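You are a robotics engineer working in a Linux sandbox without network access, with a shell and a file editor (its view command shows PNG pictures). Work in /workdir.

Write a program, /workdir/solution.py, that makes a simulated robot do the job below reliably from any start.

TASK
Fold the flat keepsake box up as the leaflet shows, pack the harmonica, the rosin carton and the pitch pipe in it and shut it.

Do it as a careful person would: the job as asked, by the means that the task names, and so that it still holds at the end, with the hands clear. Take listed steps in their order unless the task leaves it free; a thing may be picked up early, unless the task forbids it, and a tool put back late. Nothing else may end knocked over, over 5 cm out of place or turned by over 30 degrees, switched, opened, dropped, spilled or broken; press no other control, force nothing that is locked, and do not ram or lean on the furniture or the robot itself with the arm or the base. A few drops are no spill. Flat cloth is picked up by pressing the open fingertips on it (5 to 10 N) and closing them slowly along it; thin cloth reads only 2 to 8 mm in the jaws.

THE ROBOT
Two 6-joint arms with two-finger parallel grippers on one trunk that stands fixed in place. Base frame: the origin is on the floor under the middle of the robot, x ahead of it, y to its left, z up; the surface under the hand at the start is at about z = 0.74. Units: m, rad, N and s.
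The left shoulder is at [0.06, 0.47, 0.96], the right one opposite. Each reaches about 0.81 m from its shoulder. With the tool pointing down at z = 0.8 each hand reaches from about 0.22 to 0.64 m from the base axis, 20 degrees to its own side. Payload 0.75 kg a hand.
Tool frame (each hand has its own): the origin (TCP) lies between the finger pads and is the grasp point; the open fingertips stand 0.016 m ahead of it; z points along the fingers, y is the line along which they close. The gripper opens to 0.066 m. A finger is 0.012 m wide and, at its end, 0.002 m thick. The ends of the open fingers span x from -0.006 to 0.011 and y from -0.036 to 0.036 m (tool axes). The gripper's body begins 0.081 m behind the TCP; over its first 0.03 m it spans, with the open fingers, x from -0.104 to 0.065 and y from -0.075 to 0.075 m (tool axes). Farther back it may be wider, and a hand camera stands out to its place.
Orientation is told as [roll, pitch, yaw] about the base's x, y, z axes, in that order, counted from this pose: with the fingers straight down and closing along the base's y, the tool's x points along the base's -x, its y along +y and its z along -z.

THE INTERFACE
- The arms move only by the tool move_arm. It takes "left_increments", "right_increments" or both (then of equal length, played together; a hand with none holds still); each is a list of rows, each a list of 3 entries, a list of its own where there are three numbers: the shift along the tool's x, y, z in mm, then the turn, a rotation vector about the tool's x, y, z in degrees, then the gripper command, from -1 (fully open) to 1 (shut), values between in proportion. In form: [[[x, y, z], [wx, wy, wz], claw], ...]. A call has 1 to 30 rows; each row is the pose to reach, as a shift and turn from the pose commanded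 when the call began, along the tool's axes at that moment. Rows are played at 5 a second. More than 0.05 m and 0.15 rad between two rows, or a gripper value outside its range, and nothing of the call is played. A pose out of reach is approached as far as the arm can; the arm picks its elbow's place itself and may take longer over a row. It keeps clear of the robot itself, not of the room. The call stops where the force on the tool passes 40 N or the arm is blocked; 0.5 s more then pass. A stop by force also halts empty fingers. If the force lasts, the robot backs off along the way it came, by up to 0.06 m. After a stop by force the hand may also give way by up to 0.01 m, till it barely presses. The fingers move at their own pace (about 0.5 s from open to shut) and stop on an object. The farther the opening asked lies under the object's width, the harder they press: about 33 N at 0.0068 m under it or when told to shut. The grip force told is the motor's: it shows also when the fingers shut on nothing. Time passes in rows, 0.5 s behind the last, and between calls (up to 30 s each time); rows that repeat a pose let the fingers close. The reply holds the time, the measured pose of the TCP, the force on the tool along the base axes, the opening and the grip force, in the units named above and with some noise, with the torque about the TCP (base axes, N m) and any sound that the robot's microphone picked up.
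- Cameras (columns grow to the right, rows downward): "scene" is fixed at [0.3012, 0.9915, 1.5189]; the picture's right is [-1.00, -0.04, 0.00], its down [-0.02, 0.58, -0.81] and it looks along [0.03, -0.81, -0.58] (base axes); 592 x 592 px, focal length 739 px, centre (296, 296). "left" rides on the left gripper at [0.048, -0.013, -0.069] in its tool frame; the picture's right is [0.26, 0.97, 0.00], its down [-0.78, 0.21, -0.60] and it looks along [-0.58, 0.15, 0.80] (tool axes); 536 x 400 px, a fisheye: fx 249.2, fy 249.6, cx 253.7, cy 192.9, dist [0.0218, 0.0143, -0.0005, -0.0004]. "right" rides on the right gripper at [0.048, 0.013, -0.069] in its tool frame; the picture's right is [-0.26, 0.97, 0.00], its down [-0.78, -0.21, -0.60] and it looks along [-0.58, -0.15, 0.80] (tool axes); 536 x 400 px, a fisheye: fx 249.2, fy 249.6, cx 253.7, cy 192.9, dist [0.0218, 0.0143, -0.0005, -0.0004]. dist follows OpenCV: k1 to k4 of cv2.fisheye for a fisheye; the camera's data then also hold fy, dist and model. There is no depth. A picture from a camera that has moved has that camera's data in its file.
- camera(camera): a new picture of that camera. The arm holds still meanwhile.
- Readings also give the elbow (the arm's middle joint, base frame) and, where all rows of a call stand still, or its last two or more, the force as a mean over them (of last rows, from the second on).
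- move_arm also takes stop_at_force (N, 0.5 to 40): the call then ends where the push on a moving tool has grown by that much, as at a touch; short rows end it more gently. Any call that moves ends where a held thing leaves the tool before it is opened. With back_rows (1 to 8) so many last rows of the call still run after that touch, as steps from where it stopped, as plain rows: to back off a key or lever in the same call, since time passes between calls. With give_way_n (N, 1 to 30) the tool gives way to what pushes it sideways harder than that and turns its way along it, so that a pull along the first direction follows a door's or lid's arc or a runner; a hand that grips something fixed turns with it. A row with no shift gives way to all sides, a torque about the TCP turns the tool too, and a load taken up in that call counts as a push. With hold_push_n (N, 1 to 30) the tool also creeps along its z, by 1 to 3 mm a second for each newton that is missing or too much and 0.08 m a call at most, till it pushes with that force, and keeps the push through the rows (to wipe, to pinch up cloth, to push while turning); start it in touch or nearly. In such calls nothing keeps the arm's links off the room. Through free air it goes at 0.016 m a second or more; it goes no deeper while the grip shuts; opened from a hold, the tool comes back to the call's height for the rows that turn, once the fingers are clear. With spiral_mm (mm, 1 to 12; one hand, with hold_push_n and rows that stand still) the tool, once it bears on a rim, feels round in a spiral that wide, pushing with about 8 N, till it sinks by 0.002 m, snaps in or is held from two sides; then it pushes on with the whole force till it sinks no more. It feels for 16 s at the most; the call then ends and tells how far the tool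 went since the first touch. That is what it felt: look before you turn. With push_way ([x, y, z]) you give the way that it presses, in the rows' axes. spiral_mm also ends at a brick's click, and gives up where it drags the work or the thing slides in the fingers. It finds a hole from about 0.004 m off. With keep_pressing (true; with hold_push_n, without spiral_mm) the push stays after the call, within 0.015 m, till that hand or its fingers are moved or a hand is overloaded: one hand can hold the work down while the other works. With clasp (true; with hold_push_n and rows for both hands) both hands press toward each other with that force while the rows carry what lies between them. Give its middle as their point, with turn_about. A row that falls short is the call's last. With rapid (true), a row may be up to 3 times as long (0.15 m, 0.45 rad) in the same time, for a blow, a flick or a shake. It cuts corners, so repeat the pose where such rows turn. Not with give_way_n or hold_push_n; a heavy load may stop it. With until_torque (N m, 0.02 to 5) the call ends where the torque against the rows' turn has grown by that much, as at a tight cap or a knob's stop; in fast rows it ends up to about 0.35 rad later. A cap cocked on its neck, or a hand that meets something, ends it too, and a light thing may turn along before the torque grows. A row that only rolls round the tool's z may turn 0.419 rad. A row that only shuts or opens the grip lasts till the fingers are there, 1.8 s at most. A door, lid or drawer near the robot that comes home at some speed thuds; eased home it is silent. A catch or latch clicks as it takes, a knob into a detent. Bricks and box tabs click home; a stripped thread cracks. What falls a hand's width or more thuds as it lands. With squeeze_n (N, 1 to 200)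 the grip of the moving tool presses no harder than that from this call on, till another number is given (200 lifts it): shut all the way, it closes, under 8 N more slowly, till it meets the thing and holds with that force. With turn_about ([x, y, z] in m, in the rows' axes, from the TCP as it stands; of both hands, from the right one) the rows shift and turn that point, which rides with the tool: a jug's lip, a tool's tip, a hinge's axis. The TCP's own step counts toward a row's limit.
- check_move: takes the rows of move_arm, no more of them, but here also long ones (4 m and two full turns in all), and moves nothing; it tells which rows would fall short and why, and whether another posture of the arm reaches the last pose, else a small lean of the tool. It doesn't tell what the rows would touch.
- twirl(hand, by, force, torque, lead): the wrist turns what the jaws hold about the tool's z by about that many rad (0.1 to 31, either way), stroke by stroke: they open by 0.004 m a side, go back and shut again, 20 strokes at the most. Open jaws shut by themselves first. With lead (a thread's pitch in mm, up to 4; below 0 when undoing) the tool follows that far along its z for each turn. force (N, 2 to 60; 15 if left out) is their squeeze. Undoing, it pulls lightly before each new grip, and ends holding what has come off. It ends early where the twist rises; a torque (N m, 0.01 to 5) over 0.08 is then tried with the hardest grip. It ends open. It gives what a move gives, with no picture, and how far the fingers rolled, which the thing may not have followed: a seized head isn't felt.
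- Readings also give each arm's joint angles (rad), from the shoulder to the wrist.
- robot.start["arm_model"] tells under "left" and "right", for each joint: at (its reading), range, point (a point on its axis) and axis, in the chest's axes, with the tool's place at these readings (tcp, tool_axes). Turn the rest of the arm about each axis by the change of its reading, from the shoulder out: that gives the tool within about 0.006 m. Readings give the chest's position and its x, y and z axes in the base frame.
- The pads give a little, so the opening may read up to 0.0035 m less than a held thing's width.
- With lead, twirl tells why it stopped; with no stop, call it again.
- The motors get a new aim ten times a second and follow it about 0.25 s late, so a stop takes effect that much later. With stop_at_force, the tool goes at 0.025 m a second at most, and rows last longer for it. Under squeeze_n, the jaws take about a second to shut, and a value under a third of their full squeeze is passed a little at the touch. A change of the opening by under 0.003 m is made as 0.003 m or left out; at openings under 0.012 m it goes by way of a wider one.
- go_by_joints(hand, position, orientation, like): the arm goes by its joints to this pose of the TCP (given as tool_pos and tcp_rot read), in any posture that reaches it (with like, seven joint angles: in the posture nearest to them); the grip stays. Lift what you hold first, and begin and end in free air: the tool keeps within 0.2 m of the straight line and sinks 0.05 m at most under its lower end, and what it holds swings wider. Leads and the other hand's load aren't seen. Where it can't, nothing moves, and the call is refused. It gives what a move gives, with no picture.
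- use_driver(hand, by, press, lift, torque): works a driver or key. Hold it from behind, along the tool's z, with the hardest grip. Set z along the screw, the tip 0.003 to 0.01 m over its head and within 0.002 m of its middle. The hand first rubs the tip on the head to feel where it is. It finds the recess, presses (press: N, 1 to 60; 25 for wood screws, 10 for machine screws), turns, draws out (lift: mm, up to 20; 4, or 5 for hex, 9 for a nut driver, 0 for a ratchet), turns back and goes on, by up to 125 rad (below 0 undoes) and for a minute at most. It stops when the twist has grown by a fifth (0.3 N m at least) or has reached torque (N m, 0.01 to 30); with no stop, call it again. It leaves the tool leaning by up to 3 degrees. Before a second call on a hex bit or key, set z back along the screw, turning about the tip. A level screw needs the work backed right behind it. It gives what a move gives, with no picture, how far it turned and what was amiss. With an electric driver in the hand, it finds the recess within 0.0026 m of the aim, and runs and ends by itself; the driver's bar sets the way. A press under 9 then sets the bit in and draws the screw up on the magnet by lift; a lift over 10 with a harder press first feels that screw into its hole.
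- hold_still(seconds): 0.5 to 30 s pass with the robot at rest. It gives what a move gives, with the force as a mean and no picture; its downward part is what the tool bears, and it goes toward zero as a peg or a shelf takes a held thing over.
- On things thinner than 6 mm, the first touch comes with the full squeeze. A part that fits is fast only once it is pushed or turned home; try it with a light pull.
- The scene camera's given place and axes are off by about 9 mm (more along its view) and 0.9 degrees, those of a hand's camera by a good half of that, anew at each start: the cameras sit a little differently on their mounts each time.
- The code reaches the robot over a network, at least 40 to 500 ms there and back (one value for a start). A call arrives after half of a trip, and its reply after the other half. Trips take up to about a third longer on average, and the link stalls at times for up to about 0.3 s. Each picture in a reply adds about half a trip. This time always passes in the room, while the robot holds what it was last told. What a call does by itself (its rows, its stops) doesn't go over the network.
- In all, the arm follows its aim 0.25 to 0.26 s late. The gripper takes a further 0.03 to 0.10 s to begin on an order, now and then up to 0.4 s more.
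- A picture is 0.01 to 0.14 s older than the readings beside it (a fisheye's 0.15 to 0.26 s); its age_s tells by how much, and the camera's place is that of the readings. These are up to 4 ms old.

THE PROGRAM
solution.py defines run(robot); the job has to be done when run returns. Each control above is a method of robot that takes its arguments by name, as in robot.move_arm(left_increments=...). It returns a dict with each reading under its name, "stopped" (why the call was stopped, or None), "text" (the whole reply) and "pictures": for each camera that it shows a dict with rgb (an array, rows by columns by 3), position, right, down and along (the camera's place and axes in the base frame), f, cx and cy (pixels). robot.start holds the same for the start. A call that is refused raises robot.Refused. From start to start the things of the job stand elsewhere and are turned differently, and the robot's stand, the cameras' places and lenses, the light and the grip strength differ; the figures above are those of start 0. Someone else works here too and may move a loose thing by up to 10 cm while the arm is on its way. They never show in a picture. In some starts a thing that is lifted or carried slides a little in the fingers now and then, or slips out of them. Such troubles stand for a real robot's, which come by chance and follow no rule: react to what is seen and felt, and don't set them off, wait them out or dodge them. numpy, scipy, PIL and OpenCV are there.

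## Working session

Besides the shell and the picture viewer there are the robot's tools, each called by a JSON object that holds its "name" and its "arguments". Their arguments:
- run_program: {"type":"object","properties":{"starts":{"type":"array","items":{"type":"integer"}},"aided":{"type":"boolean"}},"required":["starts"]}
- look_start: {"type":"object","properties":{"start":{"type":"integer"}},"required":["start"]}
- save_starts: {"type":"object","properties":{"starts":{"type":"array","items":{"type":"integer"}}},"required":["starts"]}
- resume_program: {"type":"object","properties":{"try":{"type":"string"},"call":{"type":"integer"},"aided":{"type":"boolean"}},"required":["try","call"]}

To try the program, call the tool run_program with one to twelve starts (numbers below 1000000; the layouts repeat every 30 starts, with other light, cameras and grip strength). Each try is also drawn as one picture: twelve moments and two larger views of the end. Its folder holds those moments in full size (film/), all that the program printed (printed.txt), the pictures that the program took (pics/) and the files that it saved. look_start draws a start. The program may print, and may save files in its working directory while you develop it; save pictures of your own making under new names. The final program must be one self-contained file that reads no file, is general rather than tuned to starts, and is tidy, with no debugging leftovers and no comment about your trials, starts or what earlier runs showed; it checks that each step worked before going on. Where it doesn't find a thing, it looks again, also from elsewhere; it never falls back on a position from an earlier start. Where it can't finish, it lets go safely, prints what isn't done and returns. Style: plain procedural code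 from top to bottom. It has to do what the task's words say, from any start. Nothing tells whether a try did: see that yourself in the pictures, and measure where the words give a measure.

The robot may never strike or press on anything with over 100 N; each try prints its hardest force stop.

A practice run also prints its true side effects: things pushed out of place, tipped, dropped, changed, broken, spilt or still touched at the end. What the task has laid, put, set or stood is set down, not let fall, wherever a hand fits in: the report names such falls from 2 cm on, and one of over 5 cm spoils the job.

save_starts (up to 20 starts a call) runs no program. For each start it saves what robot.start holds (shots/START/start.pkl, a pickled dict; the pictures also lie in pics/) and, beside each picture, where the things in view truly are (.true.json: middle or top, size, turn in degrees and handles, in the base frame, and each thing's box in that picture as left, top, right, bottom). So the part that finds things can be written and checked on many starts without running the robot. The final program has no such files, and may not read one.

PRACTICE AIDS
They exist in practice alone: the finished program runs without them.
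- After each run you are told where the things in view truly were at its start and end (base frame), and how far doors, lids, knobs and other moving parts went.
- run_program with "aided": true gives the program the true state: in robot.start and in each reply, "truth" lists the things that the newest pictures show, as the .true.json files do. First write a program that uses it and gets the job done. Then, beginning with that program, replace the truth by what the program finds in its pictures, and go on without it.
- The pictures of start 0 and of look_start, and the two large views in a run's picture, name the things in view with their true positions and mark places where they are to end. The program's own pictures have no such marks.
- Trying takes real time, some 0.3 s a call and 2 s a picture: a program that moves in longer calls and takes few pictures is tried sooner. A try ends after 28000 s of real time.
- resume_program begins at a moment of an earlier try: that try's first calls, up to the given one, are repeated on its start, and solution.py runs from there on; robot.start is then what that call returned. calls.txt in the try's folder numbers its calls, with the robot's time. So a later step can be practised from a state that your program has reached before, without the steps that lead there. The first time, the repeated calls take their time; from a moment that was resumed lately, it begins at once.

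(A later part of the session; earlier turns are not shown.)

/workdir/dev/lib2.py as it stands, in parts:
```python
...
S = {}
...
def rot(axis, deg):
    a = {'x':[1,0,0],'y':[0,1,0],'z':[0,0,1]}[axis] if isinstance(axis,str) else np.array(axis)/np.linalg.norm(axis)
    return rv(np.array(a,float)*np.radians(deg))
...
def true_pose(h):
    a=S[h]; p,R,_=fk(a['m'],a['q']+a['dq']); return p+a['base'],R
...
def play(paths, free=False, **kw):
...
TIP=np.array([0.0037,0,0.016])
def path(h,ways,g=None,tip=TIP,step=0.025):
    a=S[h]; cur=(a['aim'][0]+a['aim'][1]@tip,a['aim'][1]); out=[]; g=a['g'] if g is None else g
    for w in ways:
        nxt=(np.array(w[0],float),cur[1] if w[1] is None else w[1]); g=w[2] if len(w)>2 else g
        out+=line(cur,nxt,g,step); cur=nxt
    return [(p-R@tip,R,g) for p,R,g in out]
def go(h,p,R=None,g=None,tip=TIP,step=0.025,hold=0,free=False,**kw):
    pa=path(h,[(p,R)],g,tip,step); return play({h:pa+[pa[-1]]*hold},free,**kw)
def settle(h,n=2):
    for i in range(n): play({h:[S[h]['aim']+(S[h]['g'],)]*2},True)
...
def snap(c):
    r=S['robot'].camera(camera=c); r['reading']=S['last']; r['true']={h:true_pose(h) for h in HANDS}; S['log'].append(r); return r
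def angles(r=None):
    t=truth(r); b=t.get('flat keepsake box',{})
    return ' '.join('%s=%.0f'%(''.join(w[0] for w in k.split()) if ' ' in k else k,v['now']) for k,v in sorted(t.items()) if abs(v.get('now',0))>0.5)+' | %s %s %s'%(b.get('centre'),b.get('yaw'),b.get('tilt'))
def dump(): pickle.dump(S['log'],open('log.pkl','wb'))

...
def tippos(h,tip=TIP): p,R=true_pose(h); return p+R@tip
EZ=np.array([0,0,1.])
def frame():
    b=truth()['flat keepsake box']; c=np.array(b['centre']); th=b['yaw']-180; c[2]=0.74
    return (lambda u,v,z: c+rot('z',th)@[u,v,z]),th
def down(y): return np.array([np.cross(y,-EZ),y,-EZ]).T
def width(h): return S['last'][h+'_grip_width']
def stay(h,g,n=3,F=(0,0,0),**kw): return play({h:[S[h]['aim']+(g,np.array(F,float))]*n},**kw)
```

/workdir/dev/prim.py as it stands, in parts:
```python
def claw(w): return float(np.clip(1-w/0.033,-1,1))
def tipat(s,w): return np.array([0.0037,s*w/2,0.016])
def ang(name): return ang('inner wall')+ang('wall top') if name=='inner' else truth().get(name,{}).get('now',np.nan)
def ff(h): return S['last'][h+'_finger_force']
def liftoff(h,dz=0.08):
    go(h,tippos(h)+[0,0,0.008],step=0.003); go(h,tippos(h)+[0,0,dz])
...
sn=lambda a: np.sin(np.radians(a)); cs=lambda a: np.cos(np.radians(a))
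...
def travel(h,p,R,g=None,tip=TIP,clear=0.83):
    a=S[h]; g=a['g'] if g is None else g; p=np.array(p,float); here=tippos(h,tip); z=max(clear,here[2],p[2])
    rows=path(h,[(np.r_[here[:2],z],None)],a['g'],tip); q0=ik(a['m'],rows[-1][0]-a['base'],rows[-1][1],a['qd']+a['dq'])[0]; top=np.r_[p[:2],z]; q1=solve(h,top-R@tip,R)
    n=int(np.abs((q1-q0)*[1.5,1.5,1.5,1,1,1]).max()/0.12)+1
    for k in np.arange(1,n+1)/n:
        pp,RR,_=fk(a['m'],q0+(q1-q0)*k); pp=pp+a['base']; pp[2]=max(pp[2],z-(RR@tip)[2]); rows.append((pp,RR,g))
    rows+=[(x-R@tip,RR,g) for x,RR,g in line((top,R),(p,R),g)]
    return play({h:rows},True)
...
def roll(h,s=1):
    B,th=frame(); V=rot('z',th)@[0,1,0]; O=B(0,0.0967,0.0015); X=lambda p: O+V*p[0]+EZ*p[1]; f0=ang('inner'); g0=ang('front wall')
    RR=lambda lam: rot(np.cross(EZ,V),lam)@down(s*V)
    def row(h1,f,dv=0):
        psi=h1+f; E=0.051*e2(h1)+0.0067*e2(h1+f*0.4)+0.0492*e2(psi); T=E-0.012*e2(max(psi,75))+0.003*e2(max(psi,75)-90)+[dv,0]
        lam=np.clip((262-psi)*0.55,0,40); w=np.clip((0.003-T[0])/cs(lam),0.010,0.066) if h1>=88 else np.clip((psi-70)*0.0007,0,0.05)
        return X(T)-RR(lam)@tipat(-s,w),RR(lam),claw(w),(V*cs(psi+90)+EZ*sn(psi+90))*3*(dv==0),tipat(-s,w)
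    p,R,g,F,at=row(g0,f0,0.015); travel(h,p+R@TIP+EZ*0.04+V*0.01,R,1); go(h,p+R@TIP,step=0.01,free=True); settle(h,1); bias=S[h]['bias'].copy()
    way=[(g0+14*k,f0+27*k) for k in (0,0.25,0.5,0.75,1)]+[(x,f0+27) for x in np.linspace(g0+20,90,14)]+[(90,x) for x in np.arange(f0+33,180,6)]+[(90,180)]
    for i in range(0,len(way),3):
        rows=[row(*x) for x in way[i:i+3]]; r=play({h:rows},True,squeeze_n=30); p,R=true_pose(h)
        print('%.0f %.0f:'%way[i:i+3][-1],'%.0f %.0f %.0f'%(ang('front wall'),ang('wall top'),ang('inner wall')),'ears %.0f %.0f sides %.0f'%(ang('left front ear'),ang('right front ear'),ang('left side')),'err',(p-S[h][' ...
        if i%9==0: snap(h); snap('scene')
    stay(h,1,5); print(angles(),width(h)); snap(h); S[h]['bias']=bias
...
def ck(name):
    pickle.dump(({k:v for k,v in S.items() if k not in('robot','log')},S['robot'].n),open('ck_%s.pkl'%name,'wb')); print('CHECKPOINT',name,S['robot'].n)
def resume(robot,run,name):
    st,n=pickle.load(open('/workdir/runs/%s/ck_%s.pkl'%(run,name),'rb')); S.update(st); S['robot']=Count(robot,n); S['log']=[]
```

View /workdir/runs/043_start19/film.png

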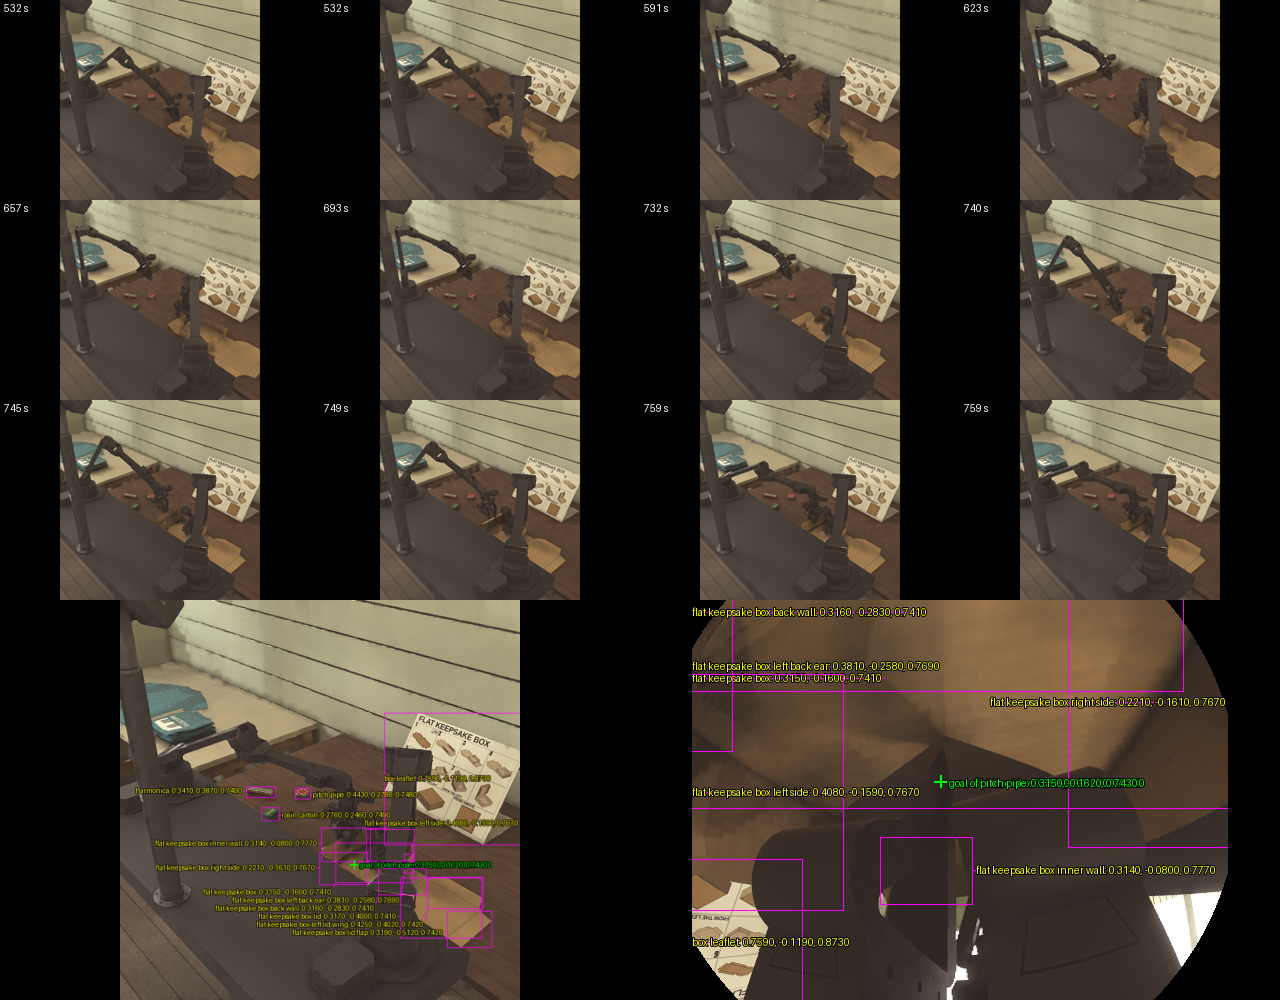

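```bash
cd /workdir; python3 dev/mont.py 3 1 runs/043_start19/pics/{538,543,548,553,558}_left.png runs/043_start19/pics/523_right.png; cat dev/mont.py; python3 - <<'E'
import json
t=json.load(open('/workdir/shots/19/pics/000_right.true.json')) if __import__('os').path.exists('/workdir/shots/19/pics/000_right.true.json') else None
print(__import__('os').listdir('/workdir/shots/19'))
print(json.dumps(t)[:6000] if t else '')
E
```

```text
import sys,glob
from PIL import Image, ImageDraw
def mont(files,cols,scale,out,rot=0,crop=None):
    ims=[]
    for f in files:
        m=Image.open(f).convert('RGB')
        if crop: m=m.crop(crop)
        if rot and 'scene' not in f and 'film' not in f: m=m.rotate(rot)
        m=m.resize((int(m.width*scale),int(m.height*scale)),Image.LANCZOS)
        ImageDraw.Draw(m).text((3,3),f.split('/')[-1][:-4],fill=(0,255,255)); ims.append(m)
    w=max(m.width for m in ims);h=max(m.height for m in ims)
    W=Image.new('RGB',(w*cols,h*((len(ims)+cols-1)//cols)))
    for i,m in enumerate(ims): W.paste(m,((i%cols)*w,(i//cols)*h))
    W.save(out)
if __name__=='__main__':
    mont(sys.argv[3:],int(sys.argv[1]),float(sys.argv[2]),'/workdir/v/a.png',rot=180)
['start.pkl', 'pics']
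{"time_s": 0.0, "things": [{"name": "flat keepsake box", "centre": [0.386, -0.026, 0.741], "size": [0.183, 0.193, 0.003], "yaw": 179.0, "tilt": 0, "foot_top_z": [0.74, 0.743], "box": [139, 83, 299, 221]}, {"name": "harmonica", "centre": [0.341, 0.387, 0.749], "size": [0.1, 0.027, 0.018], "yaw": -59.0, "tilt": 0, "foot_top_z": [0.74, 0.758], "box": [442, 56, 504, 127]}, {"name": "flat keepsake box inside", "top": [0.386, -0.027, 0.743], "size": [0.156, 0.156], "yaw": 179.0}, {"name": "rosin carton", "centre": [0.276, 0.246, 0.749], "size": [0.052, 0.034, 0.018], "yaw": -162.0, "tilt": 0, "foot_top_z": [0.74, 0.758], "box": [384, 25, 427, 82]}, {"name": "pitch pipe", "centre": [0.443, 0.278, 0.748], "size": [0.054, 0.054, 0.017], "yaw": 76.0, "tilt": 0, "foot_top_z": [0.74, 0.757]}, {"name": "flat keepsake box right side", "centre": [0.269, -0.023, 0.741], "moves": "turns", "axis": [0.03, 1.0, 0.0], "pivot": [0.294, -0.023, 0.741], "now": 0.0, "shut_open": [90.0, 0.0], "box": [127, 44, 283, 118]}, {"name": "flat keepsake box right front ear", "centre": [0.272, 0.1, 0.741], "handles": [[0.277, 0.122, 0.741]], "moves": "turns", "axis": [1.0, -0.03, 0.0], "pivot": [0.27, 0.071, 0.741], "now": -0.0, "shut_open": [90.0, 0.0], "box": [275, 40, 328, 84]}, {"name": "flat keepsake box front wall", "centre": [0.389, 0.097, 0.741], "moves": "turns", "axis": [1.0, -0.03, 0.0], "pivot": [0.388, 0.071, 0.741], "now": -0.0, "shut_open": [90.0, 0.0], "box": [283, 75, 330, 202]}, {"name": "flat keepsake box wall top", "centre": [0.39, 0.125, 0.741], "moves": "turns", "axis": [1.0, -0.03, 0.0], "pivot": [0.39, 0.122, 0.741], "now": -0.0, "shut_open": [90.0, 0.0], "box": [323, 80, 333, 195]}, {"name": "flat keepsake box inner wall", "centre": [0.39, 0.154, 0.741], "handles": [[0.391, 0.171,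 0.741]], "moves": "turns", "axis": [1.0, -0.03, 0.0], "pivot": [0.39, 0.129, 0.741], "now": 0.0, "shut_open": [90.0, 0.0], "box": [327, 75, 371, 194]}, {"name": "flat keepsake box right back ear", "centre": [0.266, -0.144, 0.741], "handles": [[0.269, -0.166, 0.741]], "moves": "turns", "axis": [-1.0, 0.03, 0.0], "pivot": [0.266, -0.116, 0.741], "now": 0.0, "shut_open": [90.0, 0.0], "box": [97, 81, 146, 128]}, {"name": "flat keepsake box back wall", "centre": [0.383, -0.148, 0.741], "moves": "turns", "axis": [-1.0, 0.03, 0.0], "pivot": [0.383, -0.122, 0.741], "now": -0.0, "shut_open": [90.0, 0.0], "box": [109, 114, 185, 222]}, {"name": "flat keepsake box left side", "centre": [0.503, -0.029, 0.741], "moves": "turns", "axis": [-0.03, -1.0, 0.0], "pivot": [0.477, -0.028, 0.741], "now": 0.0, "shut_open": [90.0, 0.0], "box": [185, 203, 301, 243]}, {"name": "flat keepsake box left front ear", "centre": [0.506, 0.094, 0.741], "handles": [[0.496, 0.117, 0.741]], "moves": "turns", "axis": [1.0, -0.03, 0.0], "pivot": [0.506, 0.064, 0.741], "now": -0.0, "shut_open": [90.0, 0.0], "box": [297, 197, 333, 225]}, {"name": "flat keepsake box left back ear", "centre": [0.5, -0.15, 0.741], "handles": [[0.489, -0.172, 0.741]], "moves": "turns", "axis": [-1.0, 0.03, 0.0], "pivot": [0.501, -0.122, 0.741], "now": 0.0, "shut_open": [90.0, 0.0], "box": [172, 222, 194, 245]}, {"name": "flat keepsake box right lid wing", "centre": [0.272, -0.265, 0.741], "handles": [[0.257, -0.277, 0.741]], "moves": "turns", "axis": [0.03, 1.0, 0.0], "pivot": [0.293, -0.263, 0.741], "now": 0.0, "shut_open": [90.0, 0.0], "box": [30, 108, 112, 159]}]}
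```

View /workdir/v/a.png

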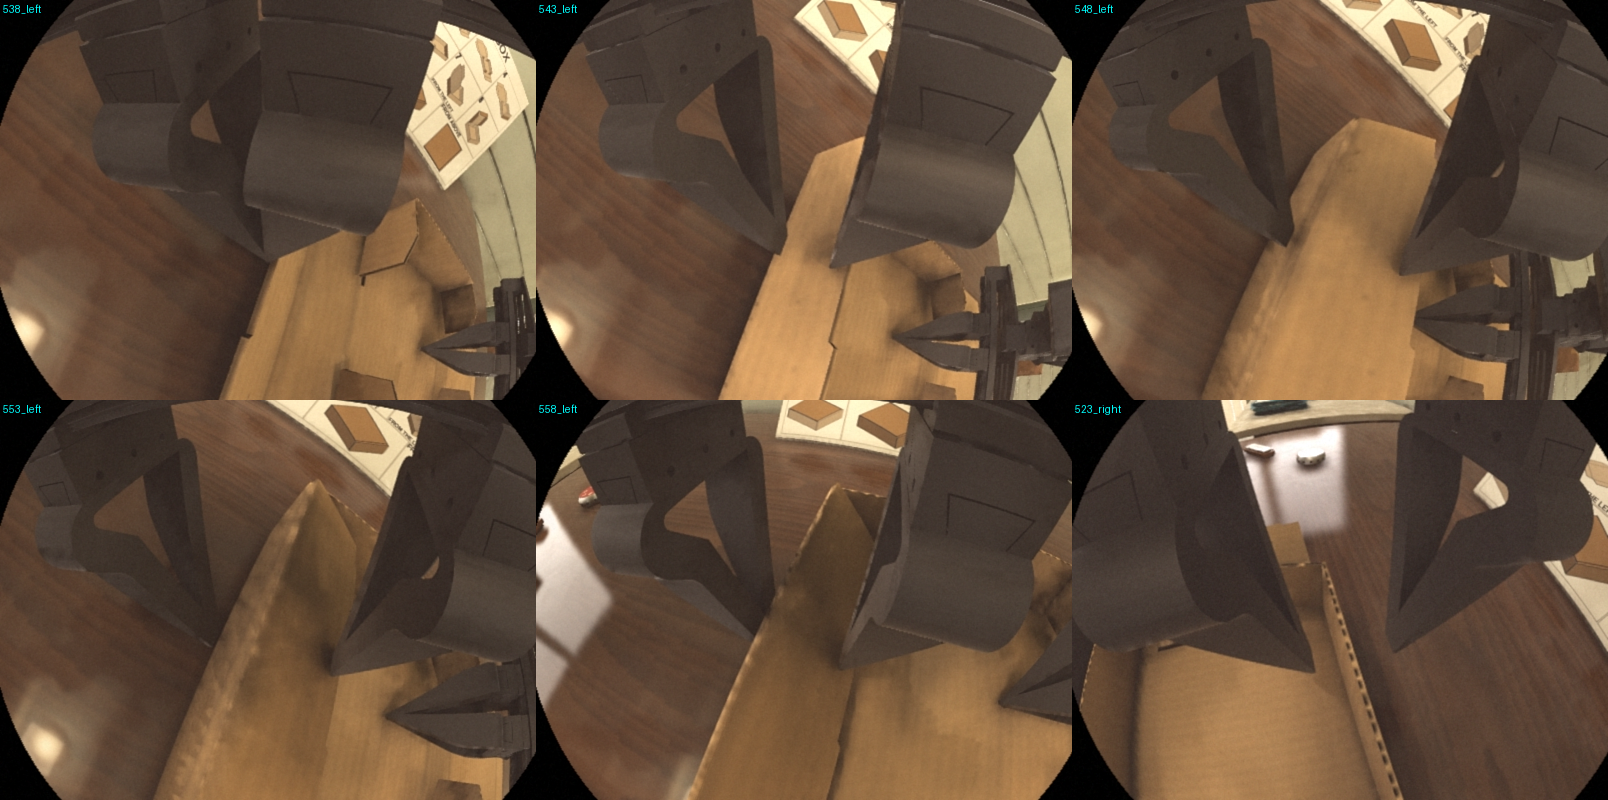

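```bash
cd /workdir; python3 - <<'E'
s=open('dev/prim.py').read()
s=s.replace("lam=np.clip((262-psi)*0.55,0,40)","lam=np.clip((275-psi)*0.45,10,40)")
s=s.replace("(V*cs(psi+90)+EZ*sn(psi+90))*3*(dv==0),tipat(-s,w)","(V*cs(psi+90)+EZ*sn(psi+90))*3*(dv==0)-EZ*np.clip((f-110)*0.4,0,9),tipat(-s,w)")
s=s.replace("rows=[row(*x) for x in way[i:i+3]]; r=play({h:rows},True,squeeze_n=30)","rows=[row(*x) for x in way[i:i+3]]; r=play({h:rows},way[i][1]<100,squeeze_n=200)")
s=s.replace("if i%9==0: snap(h); snap('scene')","if way[i][1]>130: snap(h)")
open('dev/prim.py','w').write(s)
E
cat > dev/e14.py <<'E'
def run(robot):
    resume(robot,'043_start19','pinned')
    snap('scene'); roll('left'); ck('rolled'); h='left'
    stay(h,claw(0.035),3); go(h,tippos(h)+[0,0,0.06]); print(angles(snap(h)))
    snap('scene'); dump()
E
cat dev/lib2.py dev/prim.py dev/e14.py > solution.py
```

```text
(no output)
```

{"name": "resume_program", "arguments": {"try": "043_start19", "call": 471, "aided": true}}

```text
start 19: the program ran to its end; ended at 764 s after 27 calls; force stops 0; side effects: flat box is still touched; picture: runs/044_start19/film.png
truly, at the start (base frame, m): flat keepsake box middle [0.386, -0.026, 0.741], turned 179.0 degrees; harmonica middle [0.341, 0.387, 0.749], turned -59.0 degrees; flat keepsake box inside top [0.386, -0.027, 0.743], turned 179.0 degrees; rosin carton middle [0.276, 0.246, 0.749], turned -162.0 degrees; pitch pipe middle [0.443, 0.278, 0.748], turned 76.0 degrees; flat keepsake box right side middle [0.269, -0.023, 0.741], turned to 0.0 degrees (shut 90.0, open 0.0); flat keepsake box right front ear middle [0.272, 0.1, 0.741], turned to -0.0 degrees (shut 90.0, open 0.0); flat keepsake box front wall middle [0.389, 0.097,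 0.741], turned to -0.0 degrees (shut 90.0, open 0.0); flat keepsake box wall top middle [0.39, 0.125, 0.741], turned to -0.0 degrees (shut 90.0, open 0.0); flat keepsake box inner wall middle [0.39, 0.154, 0.741], turned to 0.0 degrees (shut 90.0, open 0.0); flat keepsake box right back ear middle [0.266, -0.144, 0.741], turned to 0.0 degrees (shut 90.0, open 0.0); flat keepsake box back wall middle [0.383, -0.148, 0.741], turned to -0.0 degrees (shut 90.0, open 0.0); flat keepsake box left side middle [0.503, -0.029, 0.741], turned to 0.0 degrees (shut 90.0, open 0.0); flat keepsake box left front ear middle [0.506, 0.094, 0.741], turned to -0.0 degrees (shut 90.0, open 0.0); flat keepsake box left back ear middle [0.5, -0.15, 0.741], turned to 0.0 degrees (shut 90.0, open 0.0); flat keepsake box right lid wing middle [0.272, -0.265, 0.741], turned to 0.0 degrees (shut 90.0, open 0.0)
truly, at the end (base frame, m): flat keepsake box middle [0.315, -0.16, 0.741], turned -179.0 degrees; harmonica middle [0.341, 0.387, 0.749], turned -59.0 degrees; flat keepsake box inside top [0.315, -0.162, 0.743], turned -179.0 degrees; rosin carton middle [0.276, 0.246, 0.749], turned -162.0 degrees; pitch pipe middle [0.443, 0.278, 0.748], turned 76.0 degrees; flat keepsake box inner wall middle [0.314, -0.051, 0.802], turned to 70.5 degrees (shut 90.0, open 0.0); flat keepsake box wall top middle [0.313, -0.031, 0.785], turned to 25.4 degrees (shut 90.0, open 0.0); flat keepsake box front wall middle [0.314, -0.048, 0.762], turned to 51.3 degrees (shut 90.0, open 0.0); flat keepsake box left back ear middle [0.382, -0.258, 0.769], turned to 78.9 degrees (shut 90.0, open 0.0); flat keepsake box back wall middle [0.316, -0.283, 0.741], turned to 0.0 degrees (shut 90.0, open 0.0);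 flat keepsake box left front ear middle [0.378, -0.063, 0.769], turned to 83.3 degrees (shut 90.0, open 0.0); flat keepsake box right back ear middle [0.25, -0.26, 0.77], turned to 79.0 degrees (shut 90.0, open 0.0); flat keepsake box left side middle [0.408, -0.159, 0.767], turned to 84.9 degrees (shut 90.0, open 0.0); flat keepsake box right front ear middle [0.249, -0.064, 0.77], turned to 83.0 degrees (shut 90.0, open 0.0); flat keepsake box right side middle [0.221, -0.161, 0.767], turned to 84.6 degrees (shut 90.0, open 0.0); flat keepsake box lid middle [0.317, -0.4, 0.741], turned to -0.0 degrees (shut 90.0, open 0.0)
truly, parts that move: flat keepsake box right side turns from 90 (shut) to 0 (open) degrees: 0 at the start, 0 to 87.5 on the way, 84.6 at the end; flat keepsake box right front ear turns from 90 (shut) to 0 (open) degrees: -0 at the start, -0 to 91.6 on the way, 83 at the end; flat keepsake box front wall turns from 90 (shut) to 0 (open) degrees: -0 at the start, -0.1 to 90.6 on the way, 51.3 at the end; flat keepsake box wall top turns from 90 (shut) to 0 (open) degrees: -0 at the start, -0.1 to 53.3 on the way, 25.4 at the end; flat keepsake box inner wall turns from 90 (shut) to 0 (open) degrees: 0 at the start, -0.1 to 122.9 on the way, 70.5 at the end; flat keepsake box right back ear turns from 90 (shut) to 0 (open) degrees: 0 at the start, 0 to 79.1 on the way, 79 at the end; flat keepsake box back wall turns from 90 (shut) to 0 (open) degrees: -0 at the start, -0.3 to -0 on the way, 0 at the end; flat keepsake box left side turns from 90 (shut) to 0 (open) degrees: 0 at the start, 0 to 89.6 on the way, 84.9 at the end
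7 35: 0 6 36 ears 79 79 sides 85 err [ 1.1 -1.   1.8] w0 f25 [-1.3, 3.8, -6.5] [0.315, -0.16, 0.741]
20 48: 13 11 44 ears 79 79 sides 85 err [ 1.2  0.6 -1.4] w0 f25 [0.4, 2.1, -2.6] [0.315, -0.16, 0.741]
36 48: 28 13 48 ears 79 79 sides 85 err [ 1.   0.4 -1.9] w10 f0 [-2.1, 5.4, -2.6] [0.315, -0.16, 0.741]
52 48: 48 11 43 ears 81 80 sides 83 err [ 0.6 -0.   1.6] w21 f0 [-5.3, 11.0, 3.2] [0.315, -0.16, 0.741]
68 48: 64 10 42 ears 84 84 sides 81 err [-0.6 -0.9  1.4] w32 f0 [-4.7, 9.4, 4.9] [0.315, -0.16, 0.741]
85 48: 82 9 41 ears 88 88 sides 81 err [-0.4 -2.   2.4] w44 f1 [-5.6, 10.3, 4.0] [0.315, -0.16, 0.741]
90 60: 90 11 44 ears 91 91 sides 81 err [-0.3 -2.7  3.4] w48 f1 [-4.0, 8.6, 7.0] [0.315, -0.16, 0.741]
90 78: 91 13 58 ears 92 92 sides 81 err [-0.5 -4.2  4.4] w55 f2 [-3.8, 6.1, 8.2] [0.315, -0.16, 0.741]
90 96: 89 13 79 ears 89 89 sides 81 err [-0.4 -2.3  2.6] w59 f2 [-4.6, 6.5, 6.8] [0.315, -0.16, 0.741]
90 114: 89 12 102 ears 90 90 sides 81 err [-0.1  0.2  0.2] w50 f2 [-5.0, 8.1, 7.2] [0.315, -0.16, 0.741]
90 132: 91 13 106 ears 91 91 sides 82 err [ 0.4 -3.3  6.8] w42 f4 [-4.4, 5.3, 13.2] [0.315, -0.16, 0.741]
90 150: 89 19 112 ears 90 90 sides 83 err [ 0.  -5.1  9.5] w34 f14 [-4.7, 6.9, 14.1] [0.315, -0.16, 0.741]
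90 168: 89 28 116 ears 90 90 sides 85 err [ 0.1 -6.7 10.3] w26 f27 [1.2, -7.5, 13.4] [0.315, -0.16, 0.741]
90 180: 90 39 118 ears 90 90 sides 86 err [-0.1 -7.2  9.7] w19 f26 [7.1, -18.7, 11.8] [0.315, -0.16, 0.741]
fw=90 iw=123 lbe=79 lfe=90 ls=87 rbe=79 rfe=90 rs=87 wt=53 | [0.315, -0.16, 0.741] -179.0 0 0.0106
CHECKPOINT rolled 494
fw=51 iw=70 lbe=79 lfe=83 ls=85 rbe=79 rfe=83 rs=85 wt=25 | [0.315, -0.16, 0.741] -179.0 0
```

```bash
cd /workdir; cat > dev/e14.py <<'E'
def run(robot):
    resume(robot,'044_start19','rolled'); h='left'; snap(h)
    def st(tag):
        p,R=true_pose(h); print(tag,angles()[:70],'tip',(tippos(h)-[0.315,-0.16+0.0967,0.7415])*1000,'w%.1f f%.0f'%(width(h)*1000,ff(h)),S['last'][h+'_ft_force'])
    st('0'); p,R=S[h]['aim']; P=tippos(h)
    for N in (10,20,30,38):
        play({h:[(P-R@TIP,R,1,-EZ*N)]*3}); st('N%d'%N)
    P=tippos(h)
    for t in (5,10,15,10,0,-10,-20,-10,0):
        R2=rot('x',t)@R
        try: play({h:[(P-R2@TIP,R2,1,-EZ*25)]*3}); st('t%d'%t)
        except Exception as e: print(t,e)
    snap(h)
E
cat dev/lib2.py dev/prim.py dev/e14.py > solution.py
```

```text
(no output)
```

{"name": "resume_program", "arguments": {"try": "044_start19", "call": 494, "aided": true}}

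```text
start 19: the program ran to its end; ended at 776 s after 12 calls; force stops 0; side effects: flat box is still touched; flat box front is still touched; flat box inner is still touched; picture: runs/045_start19/film.png
truly, at the start (base frame, m): flat keepsake box middle [0.386, -0.026, 0.741], turned 179.0 degrees; harmonica middle [0.341, 0.387, 0.749], turned -59.0 degrees; flat keepsake box inside top [0.386, -0.027, 0.743], turned 179.0 degrees; rosin carton middle [0.276, 0.246, 0.749], turned -162.0 degrees; pitch pipe middle [0.443, 0.278, 0.748], turned 76.0 degrees; flat keepsake box right side middle [0.269, -0.023, 0.741], turned to 0.0 degrees (shut 90.0, open 0.0); flat keepsake box right front ear middle [0.272, 0.1, 0.741], turned to -0.0 degrees (shut 90.0, open 0.0); flat keepsake box front wall middle [0.389, 0.097, 0.741], turned to -0.0 degrees (shut 90.0, open 0.0); flat keepsake box wall top middle [0.39, 0.125, 0.741], turned to -0.0 degrees (shut 90.0, open 0.0); flat keepsake box inner wall middle [0.39, 0.154, 0.741], turned to 0.0 degrees (shut 90.0, open 0.0); flat keepsake box right back ear middle [0.266, -0.144, 0.741], turned to 0.0 degrees (shut 90.0, open 0.0); flat keepsake box back wall middle [0.383, -0.148, 0.741], turned to -0.0 degrees (shut 90.0, open 0.0); flat keepsake box left side middle [0.503, -0.029, 0.741], turned to 0.0 degrees (shut 90.0, open 0.0); flat keepsake box left front ear middle [0.506, 0.094, 0.741], turned to -0.0 degrees (shut 90.0, open 0.0); flat keepsake box left back ear middle [0.5, -0.15, 0.741], turned to 0.0 degrees (shut 90.0, open 0.0); flat keepsake box right lid wing middle [0.272, -0.265, 0.741], turned to 0.0 degrees (shut 90.0, open 0.0)
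truly, at the end (base frame, m): flat keepsake box middle [0.31, -0.155, 0.741], turned -180.0 degrees; harmonica middle [0.341, 0.387, 0.749], turned -59.0 degrees; flat keepsake box inside top [0.31, -0.156, 0.743], turned -180.0 degrees; rosin carton middle [0.276, 0.246, 0.749], turned -162.0 degrees; pitch pipe middle [0.443, 0.278, 0.748], turned 76.0 degrees; flat keepsake box inner wall middle [0.31, -0.064, 0.771], turned to 119.0 degrees (shut 90.0, open 0.0); flat keepsake box front wall middle [0.31, -0.058, 0.767], turned to 90.4 degrees (shut 90.0, open 0.0); flat keepsake box wall top middle [0.31, -0.061, 0.794], turned to 60.0 degrees (shut 90.0, open 0.0); flat keepsake box left back ear middle [0.375, -0.253, 0.768], turned to 78.8 degrees (shut 90.0, open 0.0); flat keepsake box back wall middle [0.311, -0.277, 0.741], turned to 0.0 degrees (shut 90.0, open 0.0); flat keepsake box right back ear middle [0.246, -0.253, 0.768], turned to 79.0 degrees (shut 90.0, open 0.0); flat keepsake box left side middle [0.403, -0.154, 0.767], turned to 88.0 degrees (shut 90.0, open 0.0); flat keepsake box right side middle [0.218, -0.155, 0.767], turned to 88.0 degrees (shut 90.0, open 0.0); flat keepsake box lid middle [0.311, -0.394, 0.741], turned to -0.0 degrees (shut 90.0, open 0.0); flat keepsake box left lid wing middle [0.418, -0.397, 0.742], turned to 0.0 degrees (shut 90.0, open 0.0); flat keepsake box lid flap middle [0.312, -0.506, 0.742], turned to 0.0 degrees (shut 90.0, open 0.0)
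truly, parts that move: flat keepsake box right side turns from 90 (shut) to 0 (open) degrees: 0 at the start, 0 to 88 on the way, 88 at the end; flat keepsake box right front ear turns from 90 (shut) to 0 (open) degrees: -0 at the start, -0 to 91.6 on the way, 89.9 at the end; flat keepsake box front wall turns from 90 (shut) to 0 (open) degrees: -0 at the start, -0 to 90.6 on the way, 90.4 at the end; flat keepsake box wall top turns from 90 (shut) to 0 (open) degrees: -0 at the start, -0 to 60 on the way, 60 at the end; flat keepsake box inner wall turns from 90 (shut) to 0 (open) degrees: 0 at the start, 0 to 122.9 on the way, 119 at the end; flat keepsake box right back ear turns from 90 (shut) to 0 (open) degrees: 0 at the start, 0 to 79 on the way, 79 at the end; flat keepsake box back wall turns from 90 (shut) to 0 (open) degrees: -0 at the start, -0 to -0 on the way, 0 at the end; flat keepsake box left side turns from 90 (shut) to 0 (open) degrees: 0 at the start, 0 to 88 on the way, 88 at the end
0 fw=90 iw=123 lbe=79 lfe=90 ls=87 rbe=79 rfe=90 rs=87 wt=53 | [0.315, - tip [-1.4 -7.  20.9] w10.6 f32 [-3.2, 7.0, 1.5]
N10 fw=90 iw=122 lbe=79 lfe=90 ls=88 rbe=79 rfe=90 rs=88 wt=55 | [0.315, - tip [-1.3 -6.5 21.1] w10.4 f32 [-2.1, 6.1, 5.2]
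N20 fw=90 iw=122 lbe=79 lfe=90 ls=88 rbe=79 rfe=90 rs=88 wt=56 | [0.315, - tip [-1.4 -6.3 21.2] w10.4 f31 [-1.0, 3.1, 12.9]
N30 fw=90 iw=121 lbe=79 lfe=90 ls=88 rbe=79 rfe=90 rs=88 wt=57 | [0.315, - tip [-1.3 -6.2 21.2] w10.2 f32 [-1.6, 2.7, 21.5]
N38 fw=90 iw=121 lbe=79 lfe=90 ls=88 rbe=79 rfe=90 rs=88 wt=58 | [0.315, - tip [-1.3 -6.1 21.1] w10.4 f31 [7.6, -16.7, 26.9]
t5 fw=90 iw=120 lbe=79 lfe=90 ls=88 rbe=79 rfe=90 rs=88 wt=60 | [0.315, - tip [-1.3 -5.7 20.1] w8.6 f27 [-3.3, 8.3, 16.9]
10 unreachable left [317.4 -69.4 778.6] [ 1.2  1.2  0.5 -0.1  1.5  1.1]
15 unreachable left [317.4 -70.8 778.5] [ 1.2  1.4  0.1 -0.1  1.7  1.1]
10 unreachable left [317.4 -69.4 778.6] [ 1.2  1.2  0.5 -0.1  1.5  1.1]
t0 fw=90 iw=119 lbe=79 lfe=90 ls=88 rbe=79 rfe=90 rs=88 wt=59 | [0.314, - tip [-2.3 -5.6 19.9] w10.4 f32 [10.5, -26.3, 15.3]
t-10 fw=90 iw=113 lbe=79 lfe=90 ls=88 rbe=79 rfe=90 rs=88 wt=57 | [0.312, - tip [-4.2 -5.4 19.5] w15.6 f32 [7.6, -24.3, 16.2]
t-20 fw=89 iw=107 lbe=79 lfe=89 ls=88 rbe=79 rfe=89 rs=88 wt=55 | [0.311, - tip [-4.9 -5.1 19.3] w22.2 f32 [13.2, -29.7, 15.9]
t-10 fw=90 iw=112 lbe=79 lfe=90 ls=88 rbe=79 rfe=90 rs=88 wt=58 | [0.31, -0 tip [-5.2 -3.2 17.6] w16.2 f30 [-0.7, -0.8, 16.6]
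t0 fw=90 iw=119 lbe=79 lfe=90 ls=88 rbe=79 rfe=90 rs=88 wt=60 | [0.31, -0 tip [-5.  -0.9 15.4] w10.0 f31 [-7.6, 16.9, 20.0]
```

```bash
cd /workdir; cat > dev/e14.py <<'E'
def run(robot):
    resume(robot,'044_start19','rolled'); h='right'; snap('left')
    def st(tag):
        print(tag,angles()[:70],'tip',(tippos(h)-[0.315,-0.16+0.0967,0.7415])*1000,'w%.1f f%.0f'%(width('left')*1000,ff('left')),S['last'][h+'_ft_force'])
    B,th=frame()
    go(h,tippos(h)+[0,0,0.008],step=0.003); go(h,B(0,-0.08,0.12))
    R=rot('x',50)@down(np.array([0,-1.,0])); P=B(0.06,0.0967+0.008,0.056)
    travel(h,P+[0,-0.12,0.05],R,1); go(h,P+[0,0,0.015],free=True); settle(h,1); snap('scene'); st('above')
    go(h,P,step=0.004); st('on'); stay('left',claw(0.011),3); st('loose')
    for N in (8,14,20,26,32,38):
        play({h:[(P-R@TIP,R,1,-EZ*N)]*3}); st('N%d'%N)
    snap('scene'); snap('left'); ck('pressed')
    stay('left',claw(0.03),3); st('open'); liftoff(h); st('off'); go('left',tippos('left')+[0,0,0.06]); snap('left'); st('end')
E
cat dev/lib2.py dev/prim.py dev/e14.py > solution.py
```

```text
(no output)
```

{"name": "resume_program", "arguments": {"try": "044_start19", "call": 494, "aided": true}}

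```text
start 19: the program ran to its end; ended at 796 s after 24 calls; force stops 1, the hardest at 40 N; side effects: none; picture: runs/046_start19/film.png
truly, at the start (base frame, m): flat keepsake box middle [0.386, -0.026, 0.741], turned 179.0 degrees; harmonica middle [0.341, 0.387, 0.749], turned -59.0 degrees; flat keepsake box inside top [0.386, -0.027, 0.743], turned 179.0 degrees; rosin carton middle [0.276, 0.246, 0.749], turned -162.0 degrees; pitch pipe middle [0.443, 0.278, 0.748], turned 76.0 degrees; flat keepsake box right side middle [0.269, -0.023, 0.741], turned to 0.0 degrees (shut 90.0, open 0.0); flat keepsake box right front ear middle [0.272, 0.1, 0.741], turned to -0.0 degrees (shut 90.0, open 0.0); flat keepsake box front wall middle [0.389, 0.097, 0.741], turned to -0.0 degrees (shut 90.0, open 0.0); flat keepsake box wall top middle [0.39, 0.125, 0.741], turned to -0.0 degrees (shut 90.0, open 0.0); flat keepsake box inner wall middle [0.39, 0.154, 0.741], turned to 0.0 degrees (shut 90.0, open 0.0); flat keepsake box right back ear middle [0.266, -0.144, 0.741], turned to 0.0 degrees (shut 90.0, open 0.0); flat keepsake box back wall middle [0.383, -0.148, 0.741], turned to -0.0 degrees (shut 90.0, open 0.0); flat keepsake box left side middle [0.503, -0.029, 0.741], turned to 0.0 degrees (shut 90.0, open 0.0); flat keepsake box left front ear middle [0.506, 0.094, 0.741], turned to -0.0 degrees (shut 90.0, open 0.0); flat keepsake box left back ear middle [0.5, -0.15, 0.741], turned to 0.0 degrees (shut 90.0, open 0.0); flat keepsake box right lid wing middle [0.272, -0.265, 0.741], turned to 0.0 degrees (shut 90.0, open 0.0)
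truly, at the end (base frame, m): flat keepsake box middle [0.321, -0.185, 0.742], turned -171.0 degrees; harmonica middle [0.341, 0.387, 0.749], turned -59.0 degrees; flat keepsake box inside top [0.321, -0.186, 0.743], turned -171.0 degrees; rosin carton middle [0.276, 0.246, 0.749], turned -162.0 degrees; pitch pipe middle [0.443, 0.278, 0.748], turned 76.0 degrees; flat keepsake box inner wall middle [0.304, -0.082, 0.796], turned to 71.2 degrees (shut 90.0, open 0.0); flat keepsake box left front ear middle [0.369, -0.079, 0.769], turned to 83.4 degrees (shut 90.0, open 0.0); flat keepsake box wall top middle [0.3, -0.058, 0.785], turned to 38.7 degrees (shut 90.0, open 0.0); flat keepsake box front wall middle [0.303, -0.074, 0.762], turned to 51.9 degrees (shut 90.0, open 0.0); flat keepsake box left side middle [0.413, -0.169, 0.767], turned to 85.0 degrees (shut 90.0, open 0.0); flat keepsake box right front ear middle [0.241, -0.1, 0.77], turned to 83.2 degrees (shut 90.0, open 0.0); flat keepsake box right side middle [0.228, -0.2, 0.767], turned to 84.6 degrees (shut 90.0, open 0.0); flat keepsake box left back ear middle [0.402, -0.272, 0.77], turned to 78.5 degrees (shut 90.0, open 0.0); flat keepsake box right back ear middle [0.272, -0.293, 0.77], turned to 78.6 degrees (shut 90.0, open 0.0); flat keepsake box back wall middle [0.341, -0.305, 0.742], turned to -0.3 degrees (shut 90.0, open 0.0); flat keepsake box lid middle [0.36, -0.421, 0.741], turned to 0.3 degrees (shut 90.0, open 0.0)
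truly, parts that move: flat keepsake box right side turns from 90 (shut) to 0 (open) degrees: 0 at the start, 0 to 88.3 on the way, 84.6 at the end; flat keepsake box right front ear turns from 90 (shut) to 0 (open) degrees: -0 at the start, -0 to 83.2 on the way, 83.2 at the end; flat keepsake box front wall turns from 90 (shut) to 0 (open) degrees: -0 at the start, -0 to 90.5 on the way, 51.9 at the end; flat keepsake box wall top turns from 90 (shut) to 0 (open) degrees: -0 at the start, -0 to 69.5 on the way, 38.7 at the end; flat keepsake box inner wall turns from 90 (shut) to 0 (open) degrees: 0 at the start, 0 to 122.8 on the way, 71.2 at the end; flat keepsake box right back ear turns from 90 (shut) to 0 (open) degrees: 0 at the start, 0 to 79 on the way, 78.6 at the end; flat keepsake box back wall turns from 90 (shut) to 0 (open) degrees: -0 at the start, -2.6 to 1.9 on the way, -0.3 at the end; flat keepsake box left side turns from 90 (shut) to 0 (open) degrees: 0 at the start, 0 to 88.3 on the way, 85 at the end
above bw=-3 fw=90 iw=119 lbe=79 ls=88 lid=-1 rbe=79 rs=88 wt=61 | [0.316, -0 tip [58.7  9.4 69. ] w8.4 f25 [-5.9, -4.8, 2.2]
on bw=-3 fw=90 iw=119 lbe=79 ls=88 lid=-1 rbe=79 rs=88 wt=61 | [0.316, -0 tip [59.5  9.3 56. ] w8.4 f26 [-5.9, -5.8, 3.8]
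loose bw=-2 fw=90 iw=119 lbe=79 ls=88 lid=-1 rbe=79 rs=88 wt=55 | [0.318, -0 tip [59.8  9.3 55.3] w12.2 f5 [-4.7, -5.1, 5.4]
N8 bw=-2 fw=90 iw=119 lbe=79 ls=88 lid=-1 rbe=79 rs=88 wt=55 | [0.318, -0 tip [58.   7.1 52.6] w12.2 f4 [-2.6, -1.9, 2.1]
N14 bw=-1 fw=90 iw=119 lbe=79 ls=88 lid=-1 rbe=79 rs=88 wt=55 | [0.317, -0 tip [58.   6.7 52. ] w12.0 f4 [1.8, 0.4, 6.9]
N20 bw=-1 fw=90 iw=119 lbe=79 ls=88 rbe=79 rs=88 wt=57 | [0.317, -0.161, 0 tip [57.5  6.1 51.6] w11.8 f3 [-1.3, -1.7, 12.8]
N26 fw=90 iw=115 lbe=79 ls=88 rbe=79 rs=88 wt=62 | [0.317, -0.161, 0.742]  tip [57.3  5.2 51.3] w12.0 f5 [1.2, 0.9, 17.1]
N32 fw=90 iw=108 lbe=79 ls=88 rbe=79 rs=88 wt=69 | [0.317, -0.161, 0.742]  tip [57.5  4.7 50.5] w12.2 f4 [2.9, 1.8, 22.1]
N38 fw=90 iw=108 lbe=79 ls=88 rbe=79 rs=88 wt=69 | [0.317, -0.161, 0.741]  tip [57.5  4.6 50.5] w12.4 f5 [0.1, 1.2, 27.6]
CHECKPOINT pressed 512
open fw=90 iw=108 lbe=79 ls=88 rbe=79 rs=88 wt=70 | [0.317, -0.161, 0.741]  tip [57.5  4.4 50.4] w30.4 f0 [-0.1, 0.8, 28.4]
STOPPED stopped in row 4 (right hand): the force on the tool passed its limit at 40 N (the reading [-0.8, -1.8, 2.3]
off bw=2 fw=85 iw=88 lbe=79 ls=88 lid=2 rbe=79 rs=88 wt=44 | [0.319, -0.16 tip [54.  -5.4 91.2] w30.8 f1 [-0.8, -1.8, 2.3]
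STOPPED stopped in row 1 (left hand): the held thing left the tool; the commanded pose is now the  [2.9, -5.5, 0.1]
end fw=52 iw=71 lbe=78 llw=1 ls=85 rbe=79 rs=85 wt=39 | [0.321, -0.185, 0. tip [55.4 -5.7 91.9] w31.2 f0 [1.3, -0.5, -0.3]
```

```bash
cd /workdir; cat > dev/e14.py <<'E'
def run(robot):
    resume(robot,'046_start19','pressed'); h='right'; snap('left')
    def st(tag):
        print(tag,' '.join('%.1f'%ang(k) for k in('front wall','wall top','inner wall','left side')),'tip',(tippos(h)-[0.315,-0.16+0.0967,0.7415])*1000,'w%.1f f%.0f'%(width('left')*1000,ff('left')),S['last'][h+'_ft_force'])
    p,R=S[h]['aim']
    for sq in (10,20,33):
        stay('left',1,5,squeeze_n=sq); st('sq%d'%sq)
    for N in (20,30,38,44,20,44):
        play({h:[(p,R,1,-EZ*N)]*3}); st('N%d'%N)
    snap('scene'); snap('left'); ck('pressed')
    stay('left',claw(0.03),3); st('open'); go(h,tippos(h)+[0,0,0.008],step=0.003); st('up'); go(h,tippos(h)+[0,-0.06,0.02]); st('off'); go('left',tippos('left')+[0,0,0.06]); snap('left'); st('end')
E
cat dev/lib2.py dev/prim.py dev/e14.py > solution.py
```

```text
(no output)
```

{"name": "resume_program", "arguments": {"try": "046_start19", "call": 512, "aided": true}}

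```text
start 19: the program ran to its end; ended at 808 s after 17 calls; force stops 0; side effects: flat box front is still touched; flat box inner is still touched; picture: runs/047_start19/film.png
truly, at the start (base frame, m): flat keepsake box middle [0.386, -0.026, 0.741], turned 179.0 degrees; harmonica middle [0.341, 0.387, 0.749], turned -59.0 degrees; flat keepsake box inside top [0.386, -0.027, 0.743], turned 179.0 degrees; rosin carton middle [0.276, 0.246, 0.749], turned -162.0 degrees; pitch pipe middle [0.443, 0.278, 0.748], turned 76.0 degrees; flat keepsake box right side middle [0.269, -0.023, 0.741], turned to 0.0 degrees (shut 90.0, open 0.0); flat keepsake box right front ear middle [0.272, 0.1, 0.741], turned to -0.0 degrees (shut 90.0, open 0.0); flat keepsake box front wall middle [0.389, 0.097, 0.741], turned to -0.0 degrees (shut 90.0, open 0.0); flat keepsake box wall top middle [0.39, 0.125, 0.741], turned to -0.0 degrees (shut 90.0, open 0.0); flat keepsake box inner wall middle [0.39, 0.154, 0.741], turned to 0.0 degrees (shut 90.0, open 0.0); flat keepsake box right back ear middle [0.266, -0.144, 0.741], turned to 0.0 degrees (shut 90.0, open 0.0); flat keepsake box back wall middle [0.383, -0.148, 0.741], turned to -0.0 degrees (shut 90.0, open 0.0); flat keepsake box left side middle [0.503, -0.029, 0.741], turned to 0.0 degrees (shut 90.0, open 0.0); flat keepsake box left front ear middle [0.506, 0.094, 0.741], turned to -0.0 degrees (shut 90.0, open 0.0); flat keepsake box left back ear middle [0.5, -0.15, 0.741], turned to 0.0 degrees (shut 90.0, open 0.0); flat keepsake box right lid wing middle [0.272, -0.265, 0.741], turned to 0.0 degrees (shut 90.0, open 0.0)
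truly, at the end (base frame, m): flat keepsake box middle [0.316, -0.148, 0.781], turned -179.0 degrees; harmonica middle [0.341, 0.387, 0.749], turned -59.0 degrees; flat keepsake box inside top [0.316, -0.15, 0.782], turned -179.0 degrees; rosin carton middle [0.276, 0.246, 0.749], turned -162.0 degrees; pitch pipe middle [0.443, 0.278, 0.748], turned 76.0 degrees; flat keepsake box wall top middle [0.315, -0.059, 0.847], turned to 49.9 degrees (shut 90.0, open 0.0); flat keepsake box inner wall middle [0.315, -0.076, 0.829], turned to 90.5 degrees (shut 90.0, open 0.0); flat keepsake box front wall middle [0.315, -0.054, 0.82], turned to 86.5 degrees (shut 90.0, open 0.0); flat keepsake box left side middle [0.409, -0.15, 0.806], turned to 87.6 degrees (shut 90.0, open 0.0); flat keepsake box left front ear middle [0.378, -0.058, 0.821], turned to 89.3 degrees (shut 90.0, open 0.0); flat keepsake box left back ear middle [0.382, -0.249, 0.793], turned to 78.7 degrees (shut 90.0, open 0.0); flat keepsake box right side middle [0.223, -0.153, 0.806], turned to 87.6 degrees (shut 90.0, open 0.0); flat keepsake box back wall middle [0.317, -0.269, 0.764], turned to 1.4 degrees (shut 90.0, open 0.0); flat keepsake box right back ear middle [0.253, -0.25, 0.793], turned to 78.8 degrees (shut 90.0, open 0.0); flat keepsake box lid middle [0.319, -0.386, 0.753], turned to 1.6 degrees (shut 90.0, open 0.0); flat keepsake box left lid wing middle [0.426, -0.388, 0.753], turned to 0.0 degrees (shut 90.0, open 0.0)
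truly, parts that move: flat keepsake box right side turns from 90 (shut) to 0 (open) degrees: 0 at the start, 0 to 88.3 on the way, 87.6 at the end; flat keepsake box right front ear turns from 90 (shut) to 0 (open) degrees: -0 at the start, -0 to -0 on the way, -0 at the end; flat keepsake box front wall turns from 90 (shut) to 0 (open) degrees: -0 at the start, -0 to 90.5 on the way, 86.5 at the end; flat keepsake box wall top turns from 90 (shut) to 0 (open) degrees: -0 at the start, -0 to 70.3 on the way, 49.9 at the end; flat keepsake box inner wall turns from 90 (shut) to 0 (open) degrees: 0 at the start, 0 to 122.8 on the way, 90.5 at the end; flat keepsake box right back ear turns from 90 (shut) to 0 (open) degrees: 0 at the start, 0 to 79 on the way, 78.8 at the end; flat keepsake box back wall turns from 90 (shut) to 0 (open) degrees: -0 at the start, -2.6 to 1.4 on the way, 1.4 at the end; flat keepsake box left side turns from 90 (shut) to 0 (open) degrees: 0 at the start, 0 to 88.3 on the way, 87.6 at the end
sq10 90.2 69.4 107.9 88.3 tip [57.3  4.4 50.4] w12.0 f11 [1.4, 2.4, 26.5]
sq20 90.0 69.6 107.8 88.3 tip [57.3  4.5 50.4] w11.6 f18 [1.5, 2.2, 26.8]
sq33 89.7 70.1 107.4 88.3 tip [57.2  4.5 50.4] w11.2 f32 [1.3, 2.8, 26.9]
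N20 89.7 70.0 107.6 88.3 tip [57.   4.2 50.4] w11.2 f32 [4.0, 1.8, 15.7]
N30 89.7 70.0 107.7 88.3 tip [57.1  4.5 50.5] w11.0 f32 [1.7, 0.7, 20.9]
N38 89.7 70.0 107.8 88.3 tip [57.1  4.5 50.4] w10.8 f32 [4.8, 4.6, 27.0]
N44 89.8 69.9 108.0 88.3 tip [56.9  4.3 50.4] w10.8 f32 [3.0, 5.1, 31.7]
N20 89.8 69.9 108.1 88.3 tip [56.8  4.3 50.7] w10.8 f32 [4.1, 4.9, 16.4]
N44 89.8 69.9 108.2 88.3 tip [56.7  4.1 50.8] w10.8 f32 [9.7, 9.2, 32.6]
CHECKPOINT pressed 524
open 89.7 70.3 107.8 88.3 tip [56.6  3.  50.4] w29.8 f0 [6.7, 5.4, 35.8]
up 88.1 56.3 97.4 87.6 tip [55.2  3.3 57.4] w29.8 f0 [7.6, 7.2, -8.7]
off 88.0 55.6 96.5 87.6 tip [ 56.2 -56.9  76.3] w29.8 f1 [8.2, 5.3, -7.7]
end 86.5 49.9 90.6 87.6 tip [ 55.8 -57.1  76.2] w30.2 f1 [6.5, 4.9, -7.7]
```

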